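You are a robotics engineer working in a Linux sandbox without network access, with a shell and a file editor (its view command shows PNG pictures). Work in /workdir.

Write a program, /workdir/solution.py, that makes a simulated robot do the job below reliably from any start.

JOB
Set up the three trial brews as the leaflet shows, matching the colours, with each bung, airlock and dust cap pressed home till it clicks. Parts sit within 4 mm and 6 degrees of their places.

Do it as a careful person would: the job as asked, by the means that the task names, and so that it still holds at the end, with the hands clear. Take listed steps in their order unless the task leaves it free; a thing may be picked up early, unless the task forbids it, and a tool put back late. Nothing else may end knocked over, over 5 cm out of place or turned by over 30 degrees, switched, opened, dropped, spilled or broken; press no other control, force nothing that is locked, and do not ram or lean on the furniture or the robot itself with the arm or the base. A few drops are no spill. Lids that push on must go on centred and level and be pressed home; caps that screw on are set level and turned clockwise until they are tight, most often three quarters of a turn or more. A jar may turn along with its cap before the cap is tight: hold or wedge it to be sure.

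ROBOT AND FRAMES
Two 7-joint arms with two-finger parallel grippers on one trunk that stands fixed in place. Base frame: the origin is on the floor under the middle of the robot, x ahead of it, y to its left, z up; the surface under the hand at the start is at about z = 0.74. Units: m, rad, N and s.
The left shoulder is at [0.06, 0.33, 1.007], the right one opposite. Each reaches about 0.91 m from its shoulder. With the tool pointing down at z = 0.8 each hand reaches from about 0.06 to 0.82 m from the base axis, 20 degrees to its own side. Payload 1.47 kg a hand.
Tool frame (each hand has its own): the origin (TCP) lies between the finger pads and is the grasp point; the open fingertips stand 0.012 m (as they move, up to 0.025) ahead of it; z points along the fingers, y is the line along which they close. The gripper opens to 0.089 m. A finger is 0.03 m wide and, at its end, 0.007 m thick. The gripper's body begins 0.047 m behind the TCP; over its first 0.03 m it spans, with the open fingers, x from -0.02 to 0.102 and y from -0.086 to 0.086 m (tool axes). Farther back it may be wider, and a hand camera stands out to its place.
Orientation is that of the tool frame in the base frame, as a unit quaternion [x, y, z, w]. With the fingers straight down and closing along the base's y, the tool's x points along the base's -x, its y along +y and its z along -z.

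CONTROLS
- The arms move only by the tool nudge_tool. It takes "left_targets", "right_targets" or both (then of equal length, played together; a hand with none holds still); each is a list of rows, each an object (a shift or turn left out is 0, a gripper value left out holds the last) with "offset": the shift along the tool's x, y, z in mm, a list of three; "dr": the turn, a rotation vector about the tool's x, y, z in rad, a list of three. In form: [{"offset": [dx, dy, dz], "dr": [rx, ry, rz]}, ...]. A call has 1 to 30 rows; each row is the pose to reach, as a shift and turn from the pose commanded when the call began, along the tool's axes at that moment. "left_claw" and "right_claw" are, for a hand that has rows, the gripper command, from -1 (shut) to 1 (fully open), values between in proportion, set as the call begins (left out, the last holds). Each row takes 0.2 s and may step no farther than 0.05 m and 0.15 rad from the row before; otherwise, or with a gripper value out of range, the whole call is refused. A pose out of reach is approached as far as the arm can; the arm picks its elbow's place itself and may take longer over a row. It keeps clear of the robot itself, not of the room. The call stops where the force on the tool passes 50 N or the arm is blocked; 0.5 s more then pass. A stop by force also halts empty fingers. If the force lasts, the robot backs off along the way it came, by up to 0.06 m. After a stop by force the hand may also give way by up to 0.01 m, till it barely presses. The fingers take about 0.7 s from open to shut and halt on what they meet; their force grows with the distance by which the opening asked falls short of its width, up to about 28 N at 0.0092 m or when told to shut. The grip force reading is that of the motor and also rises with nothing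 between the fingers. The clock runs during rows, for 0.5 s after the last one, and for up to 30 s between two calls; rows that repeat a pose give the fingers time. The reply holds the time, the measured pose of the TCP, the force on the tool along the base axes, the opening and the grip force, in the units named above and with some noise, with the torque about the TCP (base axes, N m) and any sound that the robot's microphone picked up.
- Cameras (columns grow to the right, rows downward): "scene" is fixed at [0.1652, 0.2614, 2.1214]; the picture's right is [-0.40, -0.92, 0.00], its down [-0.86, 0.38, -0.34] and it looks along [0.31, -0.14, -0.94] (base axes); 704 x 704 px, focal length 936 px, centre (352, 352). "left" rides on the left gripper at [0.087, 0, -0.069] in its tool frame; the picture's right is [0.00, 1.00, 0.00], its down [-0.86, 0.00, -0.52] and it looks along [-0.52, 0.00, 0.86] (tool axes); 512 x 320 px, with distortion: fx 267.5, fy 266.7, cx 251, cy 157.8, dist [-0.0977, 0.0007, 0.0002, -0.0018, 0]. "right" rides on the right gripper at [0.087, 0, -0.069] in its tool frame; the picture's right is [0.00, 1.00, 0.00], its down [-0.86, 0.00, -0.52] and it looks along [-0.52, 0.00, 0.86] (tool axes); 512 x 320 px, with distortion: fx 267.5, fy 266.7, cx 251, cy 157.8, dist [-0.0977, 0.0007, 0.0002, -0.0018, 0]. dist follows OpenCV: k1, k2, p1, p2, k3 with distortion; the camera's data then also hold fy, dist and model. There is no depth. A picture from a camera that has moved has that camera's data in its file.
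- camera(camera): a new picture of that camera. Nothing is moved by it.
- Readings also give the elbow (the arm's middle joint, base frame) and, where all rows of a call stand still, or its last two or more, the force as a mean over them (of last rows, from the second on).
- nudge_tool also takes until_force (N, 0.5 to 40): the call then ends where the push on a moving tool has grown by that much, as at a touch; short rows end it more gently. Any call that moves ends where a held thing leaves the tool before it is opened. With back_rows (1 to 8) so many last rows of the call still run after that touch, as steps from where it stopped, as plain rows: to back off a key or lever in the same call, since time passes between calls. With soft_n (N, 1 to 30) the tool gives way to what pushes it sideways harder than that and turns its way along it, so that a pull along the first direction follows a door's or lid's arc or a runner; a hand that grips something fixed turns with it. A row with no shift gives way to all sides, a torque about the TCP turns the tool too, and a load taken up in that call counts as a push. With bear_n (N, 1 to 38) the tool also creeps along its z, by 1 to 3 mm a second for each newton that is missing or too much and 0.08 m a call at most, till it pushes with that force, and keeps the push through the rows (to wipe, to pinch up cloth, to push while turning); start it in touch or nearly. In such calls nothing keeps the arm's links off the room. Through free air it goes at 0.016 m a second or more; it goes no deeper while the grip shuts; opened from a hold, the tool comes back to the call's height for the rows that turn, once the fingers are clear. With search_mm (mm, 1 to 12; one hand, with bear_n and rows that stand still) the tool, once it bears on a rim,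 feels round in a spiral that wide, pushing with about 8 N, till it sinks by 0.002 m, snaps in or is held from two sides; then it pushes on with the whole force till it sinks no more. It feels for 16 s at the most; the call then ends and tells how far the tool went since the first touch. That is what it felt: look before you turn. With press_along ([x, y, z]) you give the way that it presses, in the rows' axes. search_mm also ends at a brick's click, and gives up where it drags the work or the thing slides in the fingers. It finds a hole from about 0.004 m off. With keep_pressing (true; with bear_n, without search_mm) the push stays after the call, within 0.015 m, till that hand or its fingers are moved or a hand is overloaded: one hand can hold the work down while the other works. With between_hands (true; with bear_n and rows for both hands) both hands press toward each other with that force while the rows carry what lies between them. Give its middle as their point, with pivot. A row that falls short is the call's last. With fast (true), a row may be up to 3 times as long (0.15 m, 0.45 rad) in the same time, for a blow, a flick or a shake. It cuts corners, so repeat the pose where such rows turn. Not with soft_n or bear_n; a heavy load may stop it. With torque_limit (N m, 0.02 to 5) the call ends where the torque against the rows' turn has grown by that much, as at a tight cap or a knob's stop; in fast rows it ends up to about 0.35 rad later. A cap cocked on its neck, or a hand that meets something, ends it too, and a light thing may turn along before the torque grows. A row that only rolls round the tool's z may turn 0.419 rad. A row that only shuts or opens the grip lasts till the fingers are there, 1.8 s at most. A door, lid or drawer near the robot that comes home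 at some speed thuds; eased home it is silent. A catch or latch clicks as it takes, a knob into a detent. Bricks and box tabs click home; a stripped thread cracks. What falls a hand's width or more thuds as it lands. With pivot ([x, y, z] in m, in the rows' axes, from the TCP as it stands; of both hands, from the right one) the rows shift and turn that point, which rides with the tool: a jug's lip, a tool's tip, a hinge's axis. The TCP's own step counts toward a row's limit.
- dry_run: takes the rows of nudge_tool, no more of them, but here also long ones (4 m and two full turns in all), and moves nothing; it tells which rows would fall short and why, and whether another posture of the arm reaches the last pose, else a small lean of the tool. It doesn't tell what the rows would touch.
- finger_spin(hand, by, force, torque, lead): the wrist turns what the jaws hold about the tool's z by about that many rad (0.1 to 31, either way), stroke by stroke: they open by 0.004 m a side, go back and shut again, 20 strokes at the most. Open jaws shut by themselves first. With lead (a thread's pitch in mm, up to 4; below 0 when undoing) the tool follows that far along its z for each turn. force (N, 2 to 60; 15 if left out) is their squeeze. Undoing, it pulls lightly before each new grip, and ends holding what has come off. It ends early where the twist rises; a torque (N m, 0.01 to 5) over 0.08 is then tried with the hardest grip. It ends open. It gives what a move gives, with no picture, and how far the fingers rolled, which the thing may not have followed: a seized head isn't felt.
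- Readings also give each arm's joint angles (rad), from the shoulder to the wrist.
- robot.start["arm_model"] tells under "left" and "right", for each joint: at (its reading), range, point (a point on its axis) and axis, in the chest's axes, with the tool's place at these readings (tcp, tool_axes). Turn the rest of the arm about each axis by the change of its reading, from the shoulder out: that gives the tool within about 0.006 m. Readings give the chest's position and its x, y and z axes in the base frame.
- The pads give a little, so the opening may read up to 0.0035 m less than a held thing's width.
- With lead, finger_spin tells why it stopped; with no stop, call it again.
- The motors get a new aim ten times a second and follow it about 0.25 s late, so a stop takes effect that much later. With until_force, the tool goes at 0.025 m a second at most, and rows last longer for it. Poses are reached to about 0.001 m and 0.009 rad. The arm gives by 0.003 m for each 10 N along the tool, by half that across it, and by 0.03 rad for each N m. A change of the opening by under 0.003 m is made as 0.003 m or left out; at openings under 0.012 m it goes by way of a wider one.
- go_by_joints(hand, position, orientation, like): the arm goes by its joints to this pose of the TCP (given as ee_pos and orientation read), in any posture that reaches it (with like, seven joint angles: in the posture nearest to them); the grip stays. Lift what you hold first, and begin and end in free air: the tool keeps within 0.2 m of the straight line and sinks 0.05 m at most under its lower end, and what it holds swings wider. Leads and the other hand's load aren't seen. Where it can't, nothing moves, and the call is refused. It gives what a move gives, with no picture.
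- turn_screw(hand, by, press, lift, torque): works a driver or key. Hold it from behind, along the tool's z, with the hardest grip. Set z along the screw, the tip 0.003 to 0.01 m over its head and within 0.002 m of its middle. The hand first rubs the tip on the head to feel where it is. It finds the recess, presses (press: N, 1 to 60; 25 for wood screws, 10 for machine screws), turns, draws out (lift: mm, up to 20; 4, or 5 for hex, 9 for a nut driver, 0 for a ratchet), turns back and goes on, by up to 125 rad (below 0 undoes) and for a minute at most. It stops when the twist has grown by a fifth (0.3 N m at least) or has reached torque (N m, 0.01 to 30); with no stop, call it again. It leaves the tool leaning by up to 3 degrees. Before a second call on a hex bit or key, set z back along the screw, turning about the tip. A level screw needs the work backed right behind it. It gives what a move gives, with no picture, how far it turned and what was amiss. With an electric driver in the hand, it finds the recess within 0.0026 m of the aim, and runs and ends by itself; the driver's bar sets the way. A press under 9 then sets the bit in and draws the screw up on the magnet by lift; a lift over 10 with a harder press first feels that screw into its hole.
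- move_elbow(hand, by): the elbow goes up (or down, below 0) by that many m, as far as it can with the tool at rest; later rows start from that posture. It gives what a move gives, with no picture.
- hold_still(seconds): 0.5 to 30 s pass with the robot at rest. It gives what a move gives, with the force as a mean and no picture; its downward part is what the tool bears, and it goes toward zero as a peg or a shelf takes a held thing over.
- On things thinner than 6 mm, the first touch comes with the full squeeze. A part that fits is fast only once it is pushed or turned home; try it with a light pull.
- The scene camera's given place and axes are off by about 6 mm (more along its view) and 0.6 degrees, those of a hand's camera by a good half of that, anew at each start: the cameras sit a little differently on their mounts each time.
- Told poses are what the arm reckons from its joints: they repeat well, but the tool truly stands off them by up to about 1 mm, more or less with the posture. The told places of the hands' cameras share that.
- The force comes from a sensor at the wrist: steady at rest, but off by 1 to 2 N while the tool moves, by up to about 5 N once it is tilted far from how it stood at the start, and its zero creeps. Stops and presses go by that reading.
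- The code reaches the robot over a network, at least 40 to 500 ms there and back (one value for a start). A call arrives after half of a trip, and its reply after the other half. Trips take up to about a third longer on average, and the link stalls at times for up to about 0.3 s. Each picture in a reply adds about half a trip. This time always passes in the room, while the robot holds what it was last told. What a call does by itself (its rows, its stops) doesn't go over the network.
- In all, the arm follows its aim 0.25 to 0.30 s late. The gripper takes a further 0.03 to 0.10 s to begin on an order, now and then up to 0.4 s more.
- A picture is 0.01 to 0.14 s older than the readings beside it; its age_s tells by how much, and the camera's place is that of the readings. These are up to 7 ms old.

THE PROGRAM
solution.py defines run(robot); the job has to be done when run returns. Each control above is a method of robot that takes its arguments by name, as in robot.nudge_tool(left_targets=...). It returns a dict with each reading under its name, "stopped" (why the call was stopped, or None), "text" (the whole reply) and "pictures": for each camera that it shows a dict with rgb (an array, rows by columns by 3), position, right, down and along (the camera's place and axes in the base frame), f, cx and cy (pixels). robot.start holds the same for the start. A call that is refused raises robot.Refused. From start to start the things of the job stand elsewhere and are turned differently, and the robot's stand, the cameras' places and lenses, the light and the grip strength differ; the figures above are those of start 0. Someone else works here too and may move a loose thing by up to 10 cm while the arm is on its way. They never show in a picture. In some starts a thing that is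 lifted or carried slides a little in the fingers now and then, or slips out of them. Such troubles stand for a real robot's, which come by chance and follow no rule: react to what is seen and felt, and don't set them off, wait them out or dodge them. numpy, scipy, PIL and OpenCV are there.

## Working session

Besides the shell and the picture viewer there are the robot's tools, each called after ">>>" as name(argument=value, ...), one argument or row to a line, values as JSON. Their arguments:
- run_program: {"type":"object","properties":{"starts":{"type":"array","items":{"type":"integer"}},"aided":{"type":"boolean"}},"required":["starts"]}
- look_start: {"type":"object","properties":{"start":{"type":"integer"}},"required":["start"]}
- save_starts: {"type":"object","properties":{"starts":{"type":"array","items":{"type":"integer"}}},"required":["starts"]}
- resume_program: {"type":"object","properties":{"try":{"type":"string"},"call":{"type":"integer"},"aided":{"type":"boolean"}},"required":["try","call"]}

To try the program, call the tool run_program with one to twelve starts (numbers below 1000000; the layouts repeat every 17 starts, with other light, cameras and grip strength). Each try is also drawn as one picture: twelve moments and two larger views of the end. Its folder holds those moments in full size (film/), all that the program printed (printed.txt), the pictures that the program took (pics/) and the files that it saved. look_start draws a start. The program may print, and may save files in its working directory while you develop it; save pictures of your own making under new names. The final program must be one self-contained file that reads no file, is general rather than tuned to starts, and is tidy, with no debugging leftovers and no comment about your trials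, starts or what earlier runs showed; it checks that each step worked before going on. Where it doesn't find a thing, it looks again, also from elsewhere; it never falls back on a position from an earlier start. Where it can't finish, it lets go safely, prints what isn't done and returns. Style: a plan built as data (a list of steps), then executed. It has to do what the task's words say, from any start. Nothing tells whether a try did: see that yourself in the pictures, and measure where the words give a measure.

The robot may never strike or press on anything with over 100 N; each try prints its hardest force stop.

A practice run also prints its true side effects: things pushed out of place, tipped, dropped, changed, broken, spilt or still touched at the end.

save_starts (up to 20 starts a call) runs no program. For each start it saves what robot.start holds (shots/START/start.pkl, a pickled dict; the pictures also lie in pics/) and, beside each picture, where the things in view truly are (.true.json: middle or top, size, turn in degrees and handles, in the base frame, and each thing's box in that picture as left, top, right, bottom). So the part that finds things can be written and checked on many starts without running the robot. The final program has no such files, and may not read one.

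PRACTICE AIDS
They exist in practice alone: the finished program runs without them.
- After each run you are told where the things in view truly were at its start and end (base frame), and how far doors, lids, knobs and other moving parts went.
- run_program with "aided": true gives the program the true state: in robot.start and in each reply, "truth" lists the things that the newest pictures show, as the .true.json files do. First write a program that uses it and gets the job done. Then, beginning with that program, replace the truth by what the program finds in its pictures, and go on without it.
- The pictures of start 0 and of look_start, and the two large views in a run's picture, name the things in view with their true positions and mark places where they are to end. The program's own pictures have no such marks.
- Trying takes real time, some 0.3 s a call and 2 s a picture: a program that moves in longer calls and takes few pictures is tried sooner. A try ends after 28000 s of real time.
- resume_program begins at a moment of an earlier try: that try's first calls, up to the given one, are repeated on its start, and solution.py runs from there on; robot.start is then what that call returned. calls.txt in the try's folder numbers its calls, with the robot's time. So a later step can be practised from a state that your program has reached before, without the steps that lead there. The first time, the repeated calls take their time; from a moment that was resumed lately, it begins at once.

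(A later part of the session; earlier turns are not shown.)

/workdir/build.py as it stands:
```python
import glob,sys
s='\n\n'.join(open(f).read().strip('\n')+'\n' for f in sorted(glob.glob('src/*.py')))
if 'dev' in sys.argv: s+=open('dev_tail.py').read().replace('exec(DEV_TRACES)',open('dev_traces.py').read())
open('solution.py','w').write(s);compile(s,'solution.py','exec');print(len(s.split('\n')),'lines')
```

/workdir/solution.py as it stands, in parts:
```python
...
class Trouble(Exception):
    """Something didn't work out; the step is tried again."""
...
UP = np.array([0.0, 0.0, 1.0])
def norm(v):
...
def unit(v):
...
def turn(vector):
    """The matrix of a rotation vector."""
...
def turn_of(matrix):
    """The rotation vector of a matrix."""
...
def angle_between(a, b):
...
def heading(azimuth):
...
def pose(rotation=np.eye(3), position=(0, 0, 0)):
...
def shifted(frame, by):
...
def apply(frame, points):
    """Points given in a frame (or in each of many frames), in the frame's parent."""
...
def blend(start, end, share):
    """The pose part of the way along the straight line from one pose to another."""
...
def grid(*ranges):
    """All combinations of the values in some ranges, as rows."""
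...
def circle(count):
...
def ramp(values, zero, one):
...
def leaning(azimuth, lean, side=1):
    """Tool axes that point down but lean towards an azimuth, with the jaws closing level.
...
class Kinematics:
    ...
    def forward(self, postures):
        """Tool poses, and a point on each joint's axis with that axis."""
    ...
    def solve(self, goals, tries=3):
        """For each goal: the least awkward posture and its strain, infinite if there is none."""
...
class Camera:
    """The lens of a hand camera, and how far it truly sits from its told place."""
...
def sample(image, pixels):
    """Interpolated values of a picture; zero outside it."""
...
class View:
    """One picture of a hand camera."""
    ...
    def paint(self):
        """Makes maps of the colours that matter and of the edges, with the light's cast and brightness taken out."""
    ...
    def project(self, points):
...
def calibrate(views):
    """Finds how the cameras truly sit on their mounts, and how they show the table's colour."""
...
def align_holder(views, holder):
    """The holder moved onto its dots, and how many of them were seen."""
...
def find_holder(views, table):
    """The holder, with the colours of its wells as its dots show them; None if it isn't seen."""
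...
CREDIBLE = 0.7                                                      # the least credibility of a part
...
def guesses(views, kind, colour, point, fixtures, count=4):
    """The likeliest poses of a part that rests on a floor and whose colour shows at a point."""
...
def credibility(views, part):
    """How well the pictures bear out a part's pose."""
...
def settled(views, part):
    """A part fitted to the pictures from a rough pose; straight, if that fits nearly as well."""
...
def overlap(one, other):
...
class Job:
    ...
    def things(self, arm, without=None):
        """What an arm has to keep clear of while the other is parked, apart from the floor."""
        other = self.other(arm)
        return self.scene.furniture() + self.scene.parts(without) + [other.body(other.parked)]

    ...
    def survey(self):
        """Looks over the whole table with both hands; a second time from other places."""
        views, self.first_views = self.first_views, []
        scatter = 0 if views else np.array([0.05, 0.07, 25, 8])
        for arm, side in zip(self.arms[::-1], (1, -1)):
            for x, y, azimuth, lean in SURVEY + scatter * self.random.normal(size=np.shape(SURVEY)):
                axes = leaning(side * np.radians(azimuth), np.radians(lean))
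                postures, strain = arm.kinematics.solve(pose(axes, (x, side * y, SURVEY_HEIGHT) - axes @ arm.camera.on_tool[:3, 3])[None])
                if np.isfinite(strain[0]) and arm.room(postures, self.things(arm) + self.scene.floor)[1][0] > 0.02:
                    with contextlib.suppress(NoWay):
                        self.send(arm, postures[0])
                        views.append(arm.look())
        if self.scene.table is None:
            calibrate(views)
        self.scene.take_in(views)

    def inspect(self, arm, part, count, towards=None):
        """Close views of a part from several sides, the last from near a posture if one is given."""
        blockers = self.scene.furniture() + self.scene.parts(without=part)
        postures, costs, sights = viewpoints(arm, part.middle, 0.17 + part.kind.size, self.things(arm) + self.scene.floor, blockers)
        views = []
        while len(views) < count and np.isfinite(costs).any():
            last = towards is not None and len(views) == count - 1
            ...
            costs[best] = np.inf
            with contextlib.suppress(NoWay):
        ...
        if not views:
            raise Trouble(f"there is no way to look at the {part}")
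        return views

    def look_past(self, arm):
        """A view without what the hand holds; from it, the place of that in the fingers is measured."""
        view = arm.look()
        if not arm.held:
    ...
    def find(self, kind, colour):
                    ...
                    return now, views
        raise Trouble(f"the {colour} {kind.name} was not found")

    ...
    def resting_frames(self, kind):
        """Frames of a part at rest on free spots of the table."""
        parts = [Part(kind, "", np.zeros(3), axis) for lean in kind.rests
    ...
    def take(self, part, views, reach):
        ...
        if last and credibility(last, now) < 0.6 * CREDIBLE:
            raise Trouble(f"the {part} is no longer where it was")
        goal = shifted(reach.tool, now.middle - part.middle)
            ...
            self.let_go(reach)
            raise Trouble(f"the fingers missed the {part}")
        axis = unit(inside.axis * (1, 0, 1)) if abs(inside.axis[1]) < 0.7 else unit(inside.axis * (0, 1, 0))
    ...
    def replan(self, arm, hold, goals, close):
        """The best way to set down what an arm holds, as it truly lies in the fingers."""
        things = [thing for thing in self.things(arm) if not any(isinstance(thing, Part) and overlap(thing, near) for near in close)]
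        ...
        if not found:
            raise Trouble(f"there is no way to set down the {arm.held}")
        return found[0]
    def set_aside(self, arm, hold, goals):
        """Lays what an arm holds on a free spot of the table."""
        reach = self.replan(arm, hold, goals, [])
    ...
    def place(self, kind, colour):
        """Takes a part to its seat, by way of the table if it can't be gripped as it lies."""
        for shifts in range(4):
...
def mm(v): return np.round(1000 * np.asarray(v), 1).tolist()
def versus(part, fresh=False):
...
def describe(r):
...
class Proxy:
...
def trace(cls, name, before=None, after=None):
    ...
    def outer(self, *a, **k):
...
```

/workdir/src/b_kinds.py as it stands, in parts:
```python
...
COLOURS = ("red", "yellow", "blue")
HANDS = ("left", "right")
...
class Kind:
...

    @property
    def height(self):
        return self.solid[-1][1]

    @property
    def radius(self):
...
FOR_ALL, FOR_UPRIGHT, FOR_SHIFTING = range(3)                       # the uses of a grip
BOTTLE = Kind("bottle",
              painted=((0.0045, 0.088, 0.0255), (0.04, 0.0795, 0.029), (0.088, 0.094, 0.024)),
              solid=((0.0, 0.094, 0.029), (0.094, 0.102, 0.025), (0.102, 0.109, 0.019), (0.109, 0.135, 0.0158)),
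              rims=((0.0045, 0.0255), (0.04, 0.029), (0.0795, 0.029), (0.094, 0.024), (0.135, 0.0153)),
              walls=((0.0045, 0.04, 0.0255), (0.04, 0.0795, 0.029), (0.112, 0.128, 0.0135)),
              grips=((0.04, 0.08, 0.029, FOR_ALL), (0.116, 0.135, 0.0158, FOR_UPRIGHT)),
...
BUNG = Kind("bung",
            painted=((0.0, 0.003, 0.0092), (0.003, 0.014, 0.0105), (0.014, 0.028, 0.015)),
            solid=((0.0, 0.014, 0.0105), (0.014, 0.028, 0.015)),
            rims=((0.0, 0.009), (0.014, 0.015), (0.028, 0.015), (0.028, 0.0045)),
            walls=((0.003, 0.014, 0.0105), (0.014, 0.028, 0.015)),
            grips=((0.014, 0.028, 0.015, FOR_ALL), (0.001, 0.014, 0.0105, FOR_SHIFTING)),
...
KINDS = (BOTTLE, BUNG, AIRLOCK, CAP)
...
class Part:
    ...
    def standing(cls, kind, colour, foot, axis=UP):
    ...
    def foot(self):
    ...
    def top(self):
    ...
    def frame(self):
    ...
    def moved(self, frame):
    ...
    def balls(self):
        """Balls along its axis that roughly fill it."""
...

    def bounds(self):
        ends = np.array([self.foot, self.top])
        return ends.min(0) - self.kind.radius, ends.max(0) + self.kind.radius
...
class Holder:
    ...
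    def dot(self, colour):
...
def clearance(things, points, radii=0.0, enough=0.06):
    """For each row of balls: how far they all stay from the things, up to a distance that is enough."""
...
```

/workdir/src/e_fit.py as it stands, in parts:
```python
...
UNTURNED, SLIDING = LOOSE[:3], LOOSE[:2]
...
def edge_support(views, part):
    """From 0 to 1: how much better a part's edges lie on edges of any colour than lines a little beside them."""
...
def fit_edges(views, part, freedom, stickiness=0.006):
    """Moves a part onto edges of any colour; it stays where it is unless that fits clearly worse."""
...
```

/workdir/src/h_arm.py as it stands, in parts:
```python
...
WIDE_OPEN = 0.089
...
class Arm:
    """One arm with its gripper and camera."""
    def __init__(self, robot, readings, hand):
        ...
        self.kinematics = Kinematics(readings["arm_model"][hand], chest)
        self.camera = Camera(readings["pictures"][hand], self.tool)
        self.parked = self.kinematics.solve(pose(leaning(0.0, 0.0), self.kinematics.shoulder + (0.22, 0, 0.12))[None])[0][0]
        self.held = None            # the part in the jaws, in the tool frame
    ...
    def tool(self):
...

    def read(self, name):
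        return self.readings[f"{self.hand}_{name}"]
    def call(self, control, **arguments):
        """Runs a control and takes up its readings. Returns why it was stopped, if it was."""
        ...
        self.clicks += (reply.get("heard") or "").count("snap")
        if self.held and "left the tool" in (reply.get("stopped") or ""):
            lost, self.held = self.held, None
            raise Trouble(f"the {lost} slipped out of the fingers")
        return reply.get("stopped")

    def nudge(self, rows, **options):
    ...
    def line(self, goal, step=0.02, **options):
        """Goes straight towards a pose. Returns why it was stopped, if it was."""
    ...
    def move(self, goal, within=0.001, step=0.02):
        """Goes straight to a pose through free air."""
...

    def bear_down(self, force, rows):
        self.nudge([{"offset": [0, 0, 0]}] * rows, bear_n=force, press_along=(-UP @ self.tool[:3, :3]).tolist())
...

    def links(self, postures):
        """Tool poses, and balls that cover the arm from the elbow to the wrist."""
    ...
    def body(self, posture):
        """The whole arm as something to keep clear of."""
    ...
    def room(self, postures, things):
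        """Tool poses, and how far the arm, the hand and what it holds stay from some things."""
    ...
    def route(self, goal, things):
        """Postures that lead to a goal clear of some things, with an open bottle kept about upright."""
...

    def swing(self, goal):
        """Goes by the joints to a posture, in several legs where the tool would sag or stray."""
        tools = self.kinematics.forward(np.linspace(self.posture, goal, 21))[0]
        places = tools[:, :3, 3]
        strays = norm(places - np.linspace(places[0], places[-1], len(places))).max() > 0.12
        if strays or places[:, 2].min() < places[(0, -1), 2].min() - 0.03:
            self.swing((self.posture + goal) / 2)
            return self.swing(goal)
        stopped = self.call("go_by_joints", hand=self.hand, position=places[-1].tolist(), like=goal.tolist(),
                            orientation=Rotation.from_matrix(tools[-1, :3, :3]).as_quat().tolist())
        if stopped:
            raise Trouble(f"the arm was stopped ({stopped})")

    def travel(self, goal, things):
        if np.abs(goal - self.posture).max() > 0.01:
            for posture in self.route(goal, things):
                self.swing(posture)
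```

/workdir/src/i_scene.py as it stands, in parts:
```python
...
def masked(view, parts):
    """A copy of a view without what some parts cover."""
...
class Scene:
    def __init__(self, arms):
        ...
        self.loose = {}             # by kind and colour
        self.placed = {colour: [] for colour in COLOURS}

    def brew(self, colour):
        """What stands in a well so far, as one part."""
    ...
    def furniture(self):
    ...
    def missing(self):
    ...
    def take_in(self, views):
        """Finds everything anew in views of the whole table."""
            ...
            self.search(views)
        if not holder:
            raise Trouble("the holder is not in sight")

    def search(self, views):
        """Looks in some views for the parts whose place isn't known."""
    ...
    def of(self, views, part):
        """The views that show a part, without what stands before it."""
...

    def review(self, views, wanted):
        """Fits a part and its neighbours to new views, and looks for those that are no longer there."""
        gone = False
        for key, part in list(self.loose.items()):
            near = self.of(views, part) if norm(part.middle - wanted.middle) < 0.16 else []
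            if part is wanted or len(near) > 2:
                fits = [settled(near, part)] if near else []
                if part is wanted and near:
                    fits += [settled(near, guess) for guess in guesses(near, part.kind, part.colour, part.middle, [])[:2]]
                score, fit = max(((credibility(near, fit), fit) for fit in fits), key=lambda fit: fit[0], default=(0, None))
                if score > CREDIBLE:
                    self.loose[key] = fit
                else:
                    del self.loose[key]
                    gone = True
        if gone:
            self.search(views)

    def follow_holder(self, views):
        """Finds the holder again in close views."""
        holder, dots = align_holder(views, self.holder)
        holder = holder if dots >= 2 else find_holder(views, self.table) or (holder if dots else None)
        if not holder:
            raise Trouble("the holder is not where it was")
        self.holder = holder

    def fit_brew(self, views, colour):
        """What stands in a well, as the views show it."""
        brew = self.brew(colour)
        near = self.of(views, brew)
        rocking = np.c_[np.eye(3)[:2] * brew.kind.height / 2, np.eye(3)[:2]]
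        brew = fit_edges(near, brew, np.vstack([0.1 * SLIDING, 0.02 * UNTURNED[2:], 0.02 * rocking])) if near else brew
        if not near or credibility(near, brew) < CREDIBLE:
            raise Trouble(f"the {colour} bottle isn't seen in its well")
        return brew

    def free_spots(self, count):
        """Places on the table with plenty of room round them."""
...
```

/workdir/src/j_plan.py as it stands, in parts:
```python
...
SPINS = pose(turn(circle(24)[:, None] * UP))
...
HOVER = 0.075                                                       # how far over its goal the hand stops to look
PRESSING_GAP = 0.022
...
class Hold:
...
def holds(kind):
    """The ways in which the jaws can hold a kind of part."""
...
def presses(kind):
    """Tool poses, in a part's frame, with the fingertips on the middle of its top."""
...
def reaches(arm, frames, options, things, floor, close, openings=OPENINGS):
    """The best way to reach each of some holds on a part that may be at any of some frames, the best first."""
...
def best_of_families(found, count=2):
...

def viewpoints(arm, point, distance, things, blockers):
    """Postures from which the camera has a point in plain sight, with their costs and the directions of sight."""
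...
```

```bash
cd /workdir && python3 - <<'E'
def sub(fn,a,b,new):
    s=open(fn).read();i=s.index(a);j=s.index(b,i) if b else len(s);open(fn,'w').write(s[:i]+new+s[j:])
def rep(fn,old,new):
    s=open(fn).read();assert old in s,(fn,old);open(fn,'w').write(s.replace(old,new))
# ---- arm
f='src/h_arm.py'
rep(f,'''        self.camera = Camera(readings["pictures"][hand], self.tool)
''','''        self.picture = readings["pictures"][hand]
        self.camera = Camera(self.picture, self.tool)
''')
rep(f,'''        if self.held and "left the tool" in (reply.get("stopped") or ""):
            lost, self.held = self.held, None
            raise Trouble(f"the {lost} slipped out of the fingers")
        return reply.get("stopped")
''','''        stopped = reply.get("stopped") or ""
        if self.held and ("left the tool" in stopped or self.gap < 0.004):
            lost, self.held = self.held, None
            raise Trouble(f"the {lost} slipped out of the fingers")
        return "" if "left the tool" in stopped else stopped
''')
rep(f,'''    def read(self, name):''','''    @property
    def force(self):
        return np.array(self.read("force"))

    def read(self, name):''')
sub(f,'    def bear_down(','    def links(','''    def rise(self, by):
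        self.move(shifted(self.tool, by), within=0.01, step=0.03)

    def view(self):
        """The latest picture."""
        return View(self.camera, self.picture, self.tool, self.gap)

    def look(self):
        self.call("hold_still", seconds=0.5)
        self.call("camera", camera=self.hand)
        self.picture = self.readings["pictures"][self.hand]
        view = self.view()
        view.paint()
        return view

''')
sub(f,'    def swing(',None,'''    def swing(self, goal):
        """Goes by the joints to a posture, in several legs where the tool would sag, stray or turn far."""
        tools = self.kinematics.forward(np.linspace(self.posture, goal, 21))[0]
        places, turning = tools[:, :3, 3], np.abs(goal - self.posture).max()
        strays = norm(places - np.linspace(places[0], places[-1], len(places))).max() > 0.12
        if strays or turning > 2.2 or places[:, 2].min() < places[(0, -1), 2].min() - 0.03:
            self.swing((self.posture + goal) / 2)
            return self.swing(goal)
        stopped = self.call("go_by_joints", hand=self.hand, position=places[-1].tolist(), like=goal.tolist(),
                            orientation=Rotation.from_matrix(tools[-1, :3, :3]).as_quat().tolist())
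        if stopped:
            raise Trouble(f"the arm was stopped ({stopped})")

    def travel(self, goal, things):
        if norm((self.kinematics.forward(goal)[0][0] - self.tool).ravel()) > 0.015:
            for posture in self.route(goal, things):
                self.swing(posture)
''')
# ---- viewpoints
sub('src/j_plan.py','def viewpoints(',None,'''def viewpoints(arm, points, things, blockers, like=None):
    """Postures from which the camera has some points in plain sight, with their costs and the directions of sight.

    Those are best in which the tool is turned like a given pose: the camera then errs as it does on the held part."""
    if arm.held and arm.held.kind.liquid:
        axis = arm.tool[:3, :3] @ arm.held.axis
        axes = SPINS[:, :3, :3] @ turn(unit(np.cross(axis, UP)) * angle_between(axis, UP)) @ arm.tool[:3, :3]
    else:
        axes = leaning(*grid(circle(12), np.radians((-20, 0, 25, 50, 70))).T)
    middle, eye = points.mean(0), arm.camera.on_tool[:3, 3]
    distance = 0.17 + min(norm(points - middle).max(), 0.07)
    spots = np.array([(0.5, 0.36), (0.25, 0.36), (0.75, 0.36), (0.5, 0.2)])
    sights = arm.camera.sight(spots * arm.camera.shape[::-1]) @ arm.camera.on_tool[:3, :3].T
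    targets = np.vstack([eye + far * sights for far in distance + np.array((0, 0.06, 0.12))])
    tools = pose(axes[:, None], middle - np.einsum("aij,tj->ati", axes, targets)).reshape(-1, 4, 4)
    slant = angle_between(middle - apply(tools, eye), -UP)
    costs = 3 * (slant - 0.7) ** 2 + np.where(slant > 1.1, np.inf, 0)
    if like is not None:
        across = unit(like[:3, 1] * (1, 1, 0))
        shifts = grid(np.arange(-3, 4) * 0.03, np.arange(-3, 4) * 0.04, np.arange(-2, 3) * 0.035)
        tools = np.concatenate([tools, shifted(like, shifts @ np.array([across, np.cross(UP, across), UP]))])
        costs = np.r_[costs + 3, 4 * norm(shifts)]
    view, eyes = arm.view(), apply(tools, eye)
    view = masked(view, [arm.held.moved(view.tool)] if arm.held else [])
    seen = sample(cv2.erode(view.open, np.ones((15, 15)), borderValue=0), view.project(apply(view.tool @ np.linalg.inv(tools), points)))
    usable = np.flatnonzero(np.isfinite(costs) & (seen.mean(1) > 0.4))
    if not len(usable):
        return np.zeros((0, 7)), np.zeros(0), np.zeros((0, 3))
    lines = points[:, None] + (eyes[usable, None, None] - points[:, None]) * np.linspace(0.1, 0.7, 7)[:, None]
    seen = seen[usable] * (clearance(blockers, lines, enough=0.004) > 0.002)
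    postures, strain = arm.kinematics.solve(tools[usable], 2)
    rays = middle - eyes[usable]
    costs = costs[usable] + strain + 8 * (norm(rays) - distance) + 5 * (1 - seen.mean(1))
    usable = np.flatnonzero(costs < 10)
    usable = usable[arm.room(postures[usable], things)[1] > 0.02] if len(usable) else usable
    return postures[usable], costs[usable], unit(rays[usable])
''')
rep('src/b_kinds.py','''    def bounds(self):
        ends =''','''    def hull(self):
        """Points round its sides."""
        middles, radii = self.balls()
        return (middles + radii[:, None] * (heading(circle(3)) @ self.frame[:3, :3].T)[np.arange(len(radii)) % 3])

    def bounds(self):
        ends =''')
# ---- in-hand fit
s=open('src/e_fit.py').read().rstrip('\n')+'''


def fit_in_hand(view, held):
    """A part in the jaws as a view shows it, in the tool frame. Unless it has clearly slid, it is only trimmed."""
    part, jaws = held.moved(view.tool), view.tool[:3, 1]
    if part.kind == BUNG:
        squash = np.eye(3) + (min(view.gap / 0.0305, 1) - 1) * np.outer(jaws, jaws)
        view = copy.copy(view)
        view.eye = part.middle + np.linalg.solve(squash, view.eye - part.middle)
        view.frame = pose(squash @ view.frame[:3, :3], view.eye)
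    sight, lever = unit(part.middle - view.eye), part.middle - apply(view.tool, 0.012 * UP)
    ways = np.array([np.r_[np.cross(jaws, sight), 0, 0, 0], np.r_[jaws, 0, 0, 0],
                     np.r_[np.cross(jaws, lever), np.cross(jaws, part.axis)], np.r_[sight, 0, 0, 0]])
    trimmed = fit_edges([view], part, ways[:3] * np.array([[0.0015], [0.0005], [0.02]]))
    slid = fit_edges([view], part, ways * np.array([[0.006], [0.0005], [0.15], [0.005]]), 0.003)
    best = slid if edge_support([view], slid) > edge_support([view], trimmed) + 0.08 else trimmed
    return best.moved(np.linalg.inv(view.tool))
'''
open('src/e_fit.py','w').write(s)
# ---- scene
f='src/i_scene.py'
sub(f,'    def review(','    def free_spots(','''    def review(self, views, wanted):
        """Fits a part and its neighbours to new views, and looks for it if it is no longer there."""
        for key, part in list(self.loose.items()):
            near = self.of(views, part) if norm(part.middle - wanted.middle) < 0.16 else []
            if len(near) > (0 if part is wanted else 2):
                starts = [part] + (guesses(near, part.kind, part.colour, part.middle, [])[:2] if part is wanted else [])
                fits = [settled(near, start) for start in starts]
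                fit = max(fits, key=lambda fit: credibility(near, fit))
                if credibility(near, fit) > CREDIBLE:
                    self.loose[key] = fit
        if self.loose[wanted.kind, wanted.colour] is wanted:
            del self.loose[wanted.kind, wanted.colour]
            self.search(views)

    def fit_brew(self, views, colour):
        """What stands in a well, as the views show it; None if they don't."""
        brew = self.brew(colour)
        near = self.of(views, brew)
        rocking = np.c_[np.eye(3)[:2] * brew.kind.height / 2, np.eye(3)[:2]]
        brew = fit_edges(near, brew, np.vstack([0.1 * SLIDING, 0.02 * UNTURNED[2:], 0.02 * rocking])) if near else None
        return brew if near and credibility(near, brew) > CREDIBLE else None

    def follow(self, views, colour):
        """Finds the holder again in close views, and gives what stands in one of its wells."""
        for anew in (False, True):
            holder = find_holder(views, self.table) if anew else self.holder
            holder, dots = align_holder(views, holder) if holder else (self.holder, 0)
            self.holder = holder
            brew = self.fit_brew(views, colour) if self.placed[colour] else None
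            if brew or dots >= 2 and not self.placed[colour]:
                return brew
        self.doubted = True
        raise Trouble("the holder is not where it was")

''')
rep(f,'''        self.placed = {colour: [] for colour in COLOURS}
''','''        self.placed = {colour: [] for colour in COLOURS}
        self.doubted = True         # whether the whole table has to be looked at again
''')
rep(f,'''        if not holder:
            raise Trouble("the holder is not in sight")
''','''        self.doubted = not holder
        if not holder:
            raise Trouble("the holder is not in sight")
''')
E
cat > src/k_job.py <<'E'
# ----------------------------------------------------------------------------------------------
# The job
# ----------------------------------------------------------------------------------------------
SURVEY = ((0.44, -0.13, -30, 50), (0.43, -0.34, 30, 50), (0.62, -0.24, 0, 40), (0.64, -0.32, 60, 5), (0.70, -0.45, -60, 5))
SURVEY_HEIGHT = 1.16        # of the camera; above: its x and y and the tool's azimuth and lean, for the right hand
HOPS = np.vstack([np.zeros(3), 0.0018 * heading(circle(6)[[0, 3, 1, 4, 2, 5]]), 0.0036 * heading(circle(10))])
PROBE_FORCE = 6
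LAID_FROM = 0.008           # how far the fingertips may stand below a small part that is laid down


@dataclass(eq=False)
class Carry:
    """How to take a part and where to bring it: to its seat, or else to one of some frames on the table."""
    cost: float
    pick: Reach
    rests: np.ndarray = None


class Job:
    def __init__(self, robot):
        readings = dict(robot.start)
        self.arms = [Arm(robot, readings, hand) for hand in HANDS]
        self.scene = Scene(self.arms)
        self.first_views = [arm.view() for arm in self.arms]
        self.random = np.random.default_rng(0)
        self.home = set()           # the kinds and colours of the parts that are home

    # -- Moving about and looking

    def other(self, arm):
        return self.arms[1 - self.arms.index(arm)]

    def things(self, arm, without=None):
        """What an arm has to keep clear of while the other is parked, apart from the floor."""
        other = self.other(arm)
        return self.scene.furniture() + self.scene.parts(without) + [other.body(other.parked)]

    def park(self, arm):
        other = self.other(arm)
        arm.travel(arm.parked, self.scene.floor + self.scene.furniture() + self.scene.parts() + [other.body(other.posture)])

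    def send(self, arm, posture):
        self.park(self.other(arm))
        arm.travel(posture, self.things(arm) + self.scene.floor)

    def nearer(self, point):
        return min(self.arms, key=lambda arm: norm(arm.kinematics.shoulder - point))

    def survey(self):
        """Looks over the whole table with both hands; a second time from other places."""
        views, self.first_views = self.first_views, []
        scatter = 0 if views else np.array([0.05, 0.07, 25, 8])
        for arm, side in zip(self.arms[::-1], (1, -1)):
            arm.jaws(WIDE_OPEN)
            for x, y, azimuth, lean in SURVEY + scatter * self.random.normal(size=np.shape(SURVEY)):
                axes = leaning(side * np.radians(azimuth), np.radians(lean))
                postures, strain = arm.kinematics.solve(pose(axes, (x, side * y, SURVEY_HEIGHT) - axes @ arm.camera.on_tool[:3, 3])[None])
                if np.isfinite(strain[0]) and arm.room(postures, self.things(arm) + self.scene.floor)[1][0] > 0.02:
                    with contextlib.suppress(NoWay):
                        self.send(arm, postures[0])
                        views.append(arm.look())
        if self.scene.table is None:
            calibrate(views)
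        self.scene.take_in(views)

    def inspect(self, arm, part, count, points=None, like=None):
        """Close views of a part, or of some points near it, from several sides."""
        blockers = self.scene.furniture() + self.scene.parts(without=part)
        postures, costs, sights = viewpoints(arm, part.hull() if points is None else points,
                                             self.things(arm) + self.scene.floor, blockers, like)
        views = []
        while len(views) < count and np.isfinite(costs).any():
            best = np.argmin(costs + 0.3 * norm(postures - arm.posture))
            costs[best] = np.inf
            with contextlib.suppress(NoWay):
                self.send(arm, postures[best])
                views.append(self.look_past(arm))
                costs += 3 * ramp(angle_between(sights, sights[best]), 1.1, 0)
        if not views:
            raise Trouble(f"there is no way to look at the {part}")
        return views

    def look_past(self, arm):
        """A view without what the hand holds; from it, the place of that in the fingers is measured."""
        view = arm.look()
        if not arm.held:
            return view
        arm.held = fit_in_hand(view, arm.held)
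        return masked(view, [arm.held.moved(view.tool)])

    def known(self, kind, colour):
        for _ in range(3):
            if (kind, colour) in self.scene.loose and not self.scene.doubted:
                return self.scene.loose[kind, colour]
            self.survey()
        raise Trouble(f"the {colour} {kind.name} was not found")

    # -- Choosing how to carry a part

    def beneath(self, colour):
        return [self.scene.brew(colour)] if self.scene.placed[colour] else []

    def puts(self, arm, options, goals, close, carried=None):
        things = [thing for thing in self.things(arm, without=carried)
                  if not any(isinstance(thing, Part) and overlap(thing, near) for near in close)]
        return reaches(arm, goals, options, things, self.scene.floor, close)

    def choose(self, part, viewer, rests=None):
        """The best way to carry a part to its seat, or to one of some frames; the hand that has seen it is preferred."""
        uses = [FOR_ALL] + [FOR_UPRIGHT] * int(part.lean < 0.2) + [FOR_SHIFTING] * (rests is not None)
        options = [hold for hold in holds(part.kind) if hold.use in uses]
        goals, close = (self.scene.seat(part.kind, part.colour).frame @ SPINS, self.beneath(part.colour)) if rests is None else (rests, [])
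        carries = [Carry(np.inf, None)]
        for arm in self.arms:
            picks = reaches(arm, part.frame @ SPINS, options, self.things(arm, without=part), self.scene.floor, [part])
            picks = {pick.hold: pick for pick in best_of_families(picks)}
            carries += [Carry(picks[put.hold].cost + put.cost - put.hold.cost - (arm is viewer), picks[put.hold], rests)
                        for put in self.puts(arm, list(picks), goals, close, part)]
        return min(carries, key=lambda carry: carry.cost + self.random.normal(0, 0.05))

    def resting_frames(self, kind):
        """Frames of a part at rest on free spots of the table."""
        parts = [Part(kind, "", np.zeros(3), axis) for lean in kind.rests
                 for axis in heading(np.pi + np.radians((0, -30, 30, -60, 60, -90, 90)) if lean else [0]) * np.sin(lean) + UP * np.cos(lean)]
        return np.concatenate([shifted(part.frame, spot + (LAID_FROM * (kind != BOTTLE) - part.lowest) * UP) @ SPINS
                               for spot in self.scene.free_spots(2) for part in parts])

    def prepare(self, kind, colour, bearable):
        """A part, close views of it by the hand that is to take it, and the way to carry it.

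        It goes by way of the table where the cost of the straight way is more than bearable."""
        viewer = views = None
        for _ in range(6):
            part = self.known(kind, colour)
            carry = self.choose(part, viewer) if bearable else Carry(np.inf, None)
            if carry.cost > bearable:
                detour = self.choose(part, viewer, self.resting_frames(kind))
                carry = detour if detour.cost + 2 < carry.cost else carry
            if viewer and (not carry.pick or carry.pick.arm is viewer):
                return part, views, carry
            viewer = carry.pick.arm if carry.pick else self.nearer(part.middle)
            views = self.inspect(viewer, part, 3)
            self.scene.review(views, part)
            now = self.scene.loose.get((kind, colour))
            viewer = viewer if now and norm(now.middle - part.middle) < 0.02 else None
        raise Trouble(f"the {colour} {kind.name} is not seen clearly")

    # -- Taking and setting down

    def take(self, part, views, reach):
        arm = reach.arm
        arm.jaws(reach.opening)
        self.send(arm, reach.posture)
        last = self.scene.of([arm.look()], part)
        now = fit_edges(self.scene.of(views, part) + last, part, 0.05 * UNTURNED)
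        if last and credibility(last, now) < 0.6 * CREDIBLE:
            raise Trouble(f"the {part} is no longer where it was")
        goal = shifted(reach.tool, now.middle - part.middle)
        arm.move(shifted(goal, 0.3 * reach.way))
        arm.line(goal, step=0.01, until_force=8)
        arrived = norm(arm.tool[:3, 3] - goal[:3, 3]) < 0.004
        inside = now.moved(np.linalg.inv(arm.tool))
        if arrived:
            arm.jaws(0)
        if not arrived or not -0.007 < arm.gap - reach.hold.width < 0.004:
            self.let_go(reach)
            raise Trouble(f"the fingers missed the {part}")
        axis = unit(inside.axis * (1, 0, 1)) if abs(inside.axis[1]) < 0.7 else unit(inside.axis * (0, 1, 0))
        arm.held = replace(inside, middle=inside.middle * (1, 0, 1), axis=axis)
        del self.scene.loose[part.kind, part.colour]
        arm.rise(HOVER * UP)

    def let_go(self, reach):
        reach.arm.held = None
        reach.arm.jaws(reach.opening)
        reach.arm.rise(reach.way)

    def replan(self, arm, goals, close):
        """The best way to set down what an arm holds, as it truly lies in the fingers."""
        hold = Hold(np.linalg.inv(arm.held.frame), arm.gap + (0.005 if arm.held.kind == BUNG else 0.001), FOR_ALL, 0, ())
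        found = self.puts(arm, [hold], goals, close) or self.puts(arm, [hold], shifted(goals, 0.004 * UP), close)
        if not found:
            raise Trouble(f"there is no way to set down the {arm.held}")
        return found[0]

    def set_aside(self, arm, goals):
        """Lays what an arm holds on a free spot of the table."""
        reach = self.replan(arm, goals, [])
        self.send(arm, reach.posture)
        arm.line(shifted(reach.tool, -(LAID_FROM + 0.008) * UP), until_force=4)
        part = arm.held.moved(arm.tool)
        self.scene.loose[part.kind, part.colour] = part
        self.let_go(reach)

    def make_room(self, part):
        """Moves the nearest neighbour of a part out of its way."""
        for other in sorted(self.scene.loose.values(), key=lambda other: norm(other.middle - part.middle))[1:4]:
            if norm(other.middle - part.middle) < 0.15:
                other, views, carry = self.prepare(other.kind, other.colour, bearable=0)
                if carry.pick:
                    self.take(other, views, carry.pick)
                    return self.set_aside(carry.pick.arm, carry.rests)
        raise Trouble(f"there is no way to take the {part}")

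    # -- Seating a part

    def place(self, kind, colour):
        """Takes a part to its seat, by way of the table if it can't be gripped as it lies."""
        for detours in range(5):
            part, views, carry = self.prepare(kind, colour, bearable=6 + 3 * detours)
            seat = self.scene.seat(kind, colour)
            if norm((part.foot - seat.foot) * (1, 1, 0.4)) < 0.005 and part.lean < 0.15:
                del self.scene.loose[kind, colour]
                return self.scene.placed[colour].append(kind)
            if not carry.pick:
                self.make_room(part)
                continue
            self.take(part, views, carry.pick)
            if carry.rests is None:
                return self.insert(carry.pick.arm, kind, colour)
            self.set_aside(carry.pick.arm, carry.rests)
        raise Trouble(f"there is no way to bring the {colour} {kind.name} to its place")

    def aim(self, reach, kind, colour):
        """Looks at a seat from near the start of a reach. Gives the part as it is to sit, and the tool's pose for that."""
        arm, holder = reach.arm, self.scene.holder
        start = shifted(reach.tool, reach.way)
        if kind == BOTTLE:
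            dots = np.array([holder.dot(own).top + 0.003 * UP for own in COLOURS + (colour, colour)])
            self.scene.follow(self.inspect(arm, holder.dot(colour), 2, dots, start), colour)
            seat = self.scene.seat(kind, colour)
        else:
            brew = self.scene.brew(colour)
            points = brew.hull()
            brew = self.scene.follow(self.inspect(arm, brew, 2, points[points[:, 2] > 0.81], start), colour)
            seat = Part.standing(kind, colour, brew.top - kind.sinks * brew.axis, brew.axis)
        held = arm.held.moved(reach.tool)
        swing = turn(unit(np.cross(held.axis, seat.axis)) * angle_between(held.axis, seat.axis))
        return seat, pose(swing @ reach.tool[:3, :3], seat.foot + swing @ (reach.tool[:3, 3] - held.foot))

    def insert(self, arm, kind, colour):
        """Sets what an arm holds into its seat, and pushes it home if it clicks there."""
        for attempt in range(4):
            reach = self.replan(arm, self.scene.seat(kind, colour).frame @ SPINS, self.beneath(colour))
            seat, seated = self.aim(reach, kind, colour)
            if norm(seated[:3, 3] - reach.tool[:3, 3]) > 0.015 or norm(turn_of(seated[:3, :3].T @ reach.tool[:3, :3])) > 0.15:
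                continue
            self.send(arm, reach.posture)
            if self.enter(arm, seated, kind, HOPS if attempt else HOPS[:7]):
                if kind == BOTTLE or self.push(arm, seated, 30):
                    self.home.add((kind, colour))
                else:
                    self.look_past(arm)
                if (kind, colour) in self.home or arm.held.moved(arm.tool).foot[2] < seat.foot[2] + kind.sinks - 0.003:
                    self.scene.placed[colour].append(kind)
                    return self.let_go(reach)
            arm.move(shifted(seated, HOVER * UP), within=0.01)
        raise Trouble(f"the {colour} {kind.name} would not go in")

    def probe(self, arm, seated, kind):
        """Lowers a part gently towards its seat. Gives how deep it has gone in."""
        arm.move(shifted(seated, (kind.sinks + 0.005) * UP), within=0.0007)
        arm.line(shifted(seated, -0.006 * UP), step=0.003, until_force=PROBE_FORCE)
        return kind.sinks - (arm.tool[2, 3] - seated[2, 3])

    def enter(self, arm, seated, kind, hops):
        """Tries places close to a seat till a part goes in and doesn't land on the rim. Tells whether it did."""
        depths, enough = [], 0.0025 if kind == BUNG else 0.5 * kind.sinks
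        for hop in hops:
            depths.append(self.probe(arm, shifted(seated, hop), kind))
            if depths[-1] > max(depths[:-1], default=-np.inf) - 0.001 and max(depths[-1], depths[-1] - min(depths)) > enough:
                return depths[-1] < kind.sinks + 0.0045
            arm.line(shifted(arm.tool, (max(depths[-1], 0) + 0.005) * UP))
            if max(depths) - min(depths) > enough:
                return self.probe(arm, shifted(seated, hops[np.argmax(depths)]), kind) > max(depths) - 0.001
        return False

    def push(self, arm, seated, force):
        """Pushes down bit by bit till there is a click, and eases off again. Tells whether there was one."""
        clicks, start, unloaded, sent = arm.clicks, arm.tool, arm.force, np.zeros(3)
        for _ in range(16):
            load, now = arm.force - unloaded, arm.tool[:3, 3]
            if arm.clicks > clicks or load[2] > force or now[2] < seated[2, 3] - 0.007:
                break
            step = (0.6 * (start[:3, 3] - now) + 0.0003 * load) * (1, 1, 0) - 0.004 * UP
            stopped = arm.line(pose(blend(arm.tool, start, 0.6)[:3, :3], now + step))
            sent = arm.tool[:3, 3] - start[:3, 3] if stopped else sent + step
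            if stopped:
                break
        arm.line(shifted(arm.tool, 0.85 * (arm.tool[:3, 3] - start[:3, 3] - sent)))
        return arm.clicks > clicks

    def press(self, kind, colour):
        """Presses a part home from above with the fingertips."""
        brew = self.scene.brew(colour)
        seat = self.scene.seat(kind, colour)
        found = [reach for arm in self.arms for reach in reaches(arm, seat.frame @ SPINS, presses(kind), self.things(arm, without=brew),
                                                                 self.scene.floor, [], openings=((0.0, 0.0),))]
        if not found:
            raise Trouble(f"there is no way to press on the {seat}")
        reach = min(found, key=lambda reach: reach.cost)
        arm, part = reach.arm, self.examine(reach.arm, kind, colour)
        seated = shifted(reach.tool, (part.top - seat.top) * (1, 1, 0))
        arm.jaws(PRESSING_GAP)
        self.send(arm, reach.posture)
        arm.move(shifted(seated, (kind.sinks + 0.008) * UP))
        arm.line(shifted(seated, -0.004 * UP), step=0.004, until_force=PROBE_FORCE)
        clicked = self.push(arm, seated, 38)
        arm.rise(reach.way)
        if not clicked and self.examine(arm, kind, colour).top[2] > seat.top[2] + 0.0015:
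            raise Trouble(f"the {seat} has not clicked")
        self.home.add((kind, colour))

    def examine(self, arm, kind, colour):
        """The uppermost part of a brew as close views show it. If it isn't there, it counts as lost."""
        views = self.inspect(arm, self.scene.brew(colour), 3)
        self.scene.placed[colour].remove(kind)
        try:
            below = self.scene.follow(views, colour)
        finally:
            self.scene.placed[colour].append(kind)
        part = Part.standing(kind, colour, below.top - 0.7 * kind.sinks * below.axis, below.axis)
        near = self.scene.of(views, part)
        part = fit_edges(near, part, np.diag([0.0015, 0.0015, 0.004, 0.08, 0.08, 0.08])[:5])
        if credibility(near, part) < CREDIBLE:
            self.scene.placed[colour].remove(kind)
            self.home.discard((kind, colour))
            raise Trouble(f"the {part} is not on its brew")
        return part

    # -- The steps

    def fit(self, kind, colour):
        if self.scene.doubted:
            self.survey()
        if kind not in self.scene.placed[colour]:
            self.place(kind, colour)
        if kind == BOTTLE:
            self.home.add((kind, colour))
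        if (kind, colour) not in self.home:
            self.press(kind, colour)

    def recover(self):
        """Backs off from whatever is close, and lays down what is held."""
        for arm in self.arms:
            with contextlib.suppress(Trouble):
                if arm.room(arm.posture, self.scene.floor + self.scene.furniture() + self.scene.parts())[1][0] < 0.015:
                    arm.rise(0.05 * UP)
            for _ in range(3):
                with contextlib.suppress(Trouble):
                    if arm.held:
                        self.set_aside(arm, self.resting_frames(arm.held.kind))


def run(robot):
    job = Job(robot)
    job.survey()
    for kind in KINDS:
        waiting = sorted(COLOURS, key=lambda colour: -getattr(job.scene.loose.get((kind, colour)), "lean", 0))
        for _ in range(9):
            if not waiting:
                break
            colour = waiting.pop(0)
            try:
                job.fit(kind, colour)
            except Trouble as trouble:
                print(trouble)
                waiting.append(colour)
                job.recover()
        if waiting:
            break
    for arm in job.arms:
        job.park(arm)
E
cat > dev_traces.py <<'E'
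trace(Job, "survey", lambda s: setattr(Dev, "job", s) or "", lambda s, r: f"missing {[(k.name, c) for k, c in s.scene.missing()]} cam {[mm(a.camera.error) for a in s.arms]}")
trace(Job, "place", lambda s, k, c: f"{c} {k.name}")
trace(Job, "press", lambda s, k, c: f"{c} {k.name}")
trace(Job, "make_room", lambda s, p: f"{p}")
trace(Job, "prepare", None, lambda s, r, *a, **k: versus(r[0]) + f" cred {credibility(s.scene.of(r[1], r[0]), r[0]):.2f} {'DETOUR' if r[2].rests is not None else ''} {r[2].cost:.1f} {describe(r[2].pick)}")
trace(Job, "take", None, lambda s, r, p, v, reach: f"gap {reach.arm.gap:.4f} in hand {mm(reach.arm.held.middle)} {reach.arm.held.axis}")
trace(Job, "look_past", None, lambda s, r, arm: arm.held and versus(arm.held.moved(r.tool), True) + f" in hand {mm(arm.held.middle)} {arm.held.axis} gap {arm.gap}")
trace(Job, "replan", None, lambda s, r, *a: describe(r))
trace(Job, "examine", None, lambda s, r, *a: versus(r))
trace(Scene, "fit_brew", None, lambda s, r, v, c: r and versus(Part.standing(BOTTLE, c, r.foot, r.axis)) + f" cred {credibility(s.of(v, r), r):.2f}" or "NOT SEEN")
trace(Job, "probe", None, lambda s, r, arm, seated, k: f"{1000 * r:.1f} off {mm(arm.tool[:3, 3] - seated[:3, 3])[:2]} F {arm.read('force')}")
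trace(Job, "push", None, lambda s, r, arm, seated, f: f"off {mm(arm.tool[:3, 3] - seated[:3, 3])} F {arm.read('force')} clicked {r}")
trace(Job, "set_aside", lambda s, *a: "")
trace(Job, "recover", lambda s, *a: "")
trace(Job, "insert"); trace(Job, "fit")
trace(Arm, "travel")
E
python3 build.py dev; python3 -m pyflakes solution.py 2>&1 | head
```

```text
2072 lines
python3.13: No module named pyflakes
```

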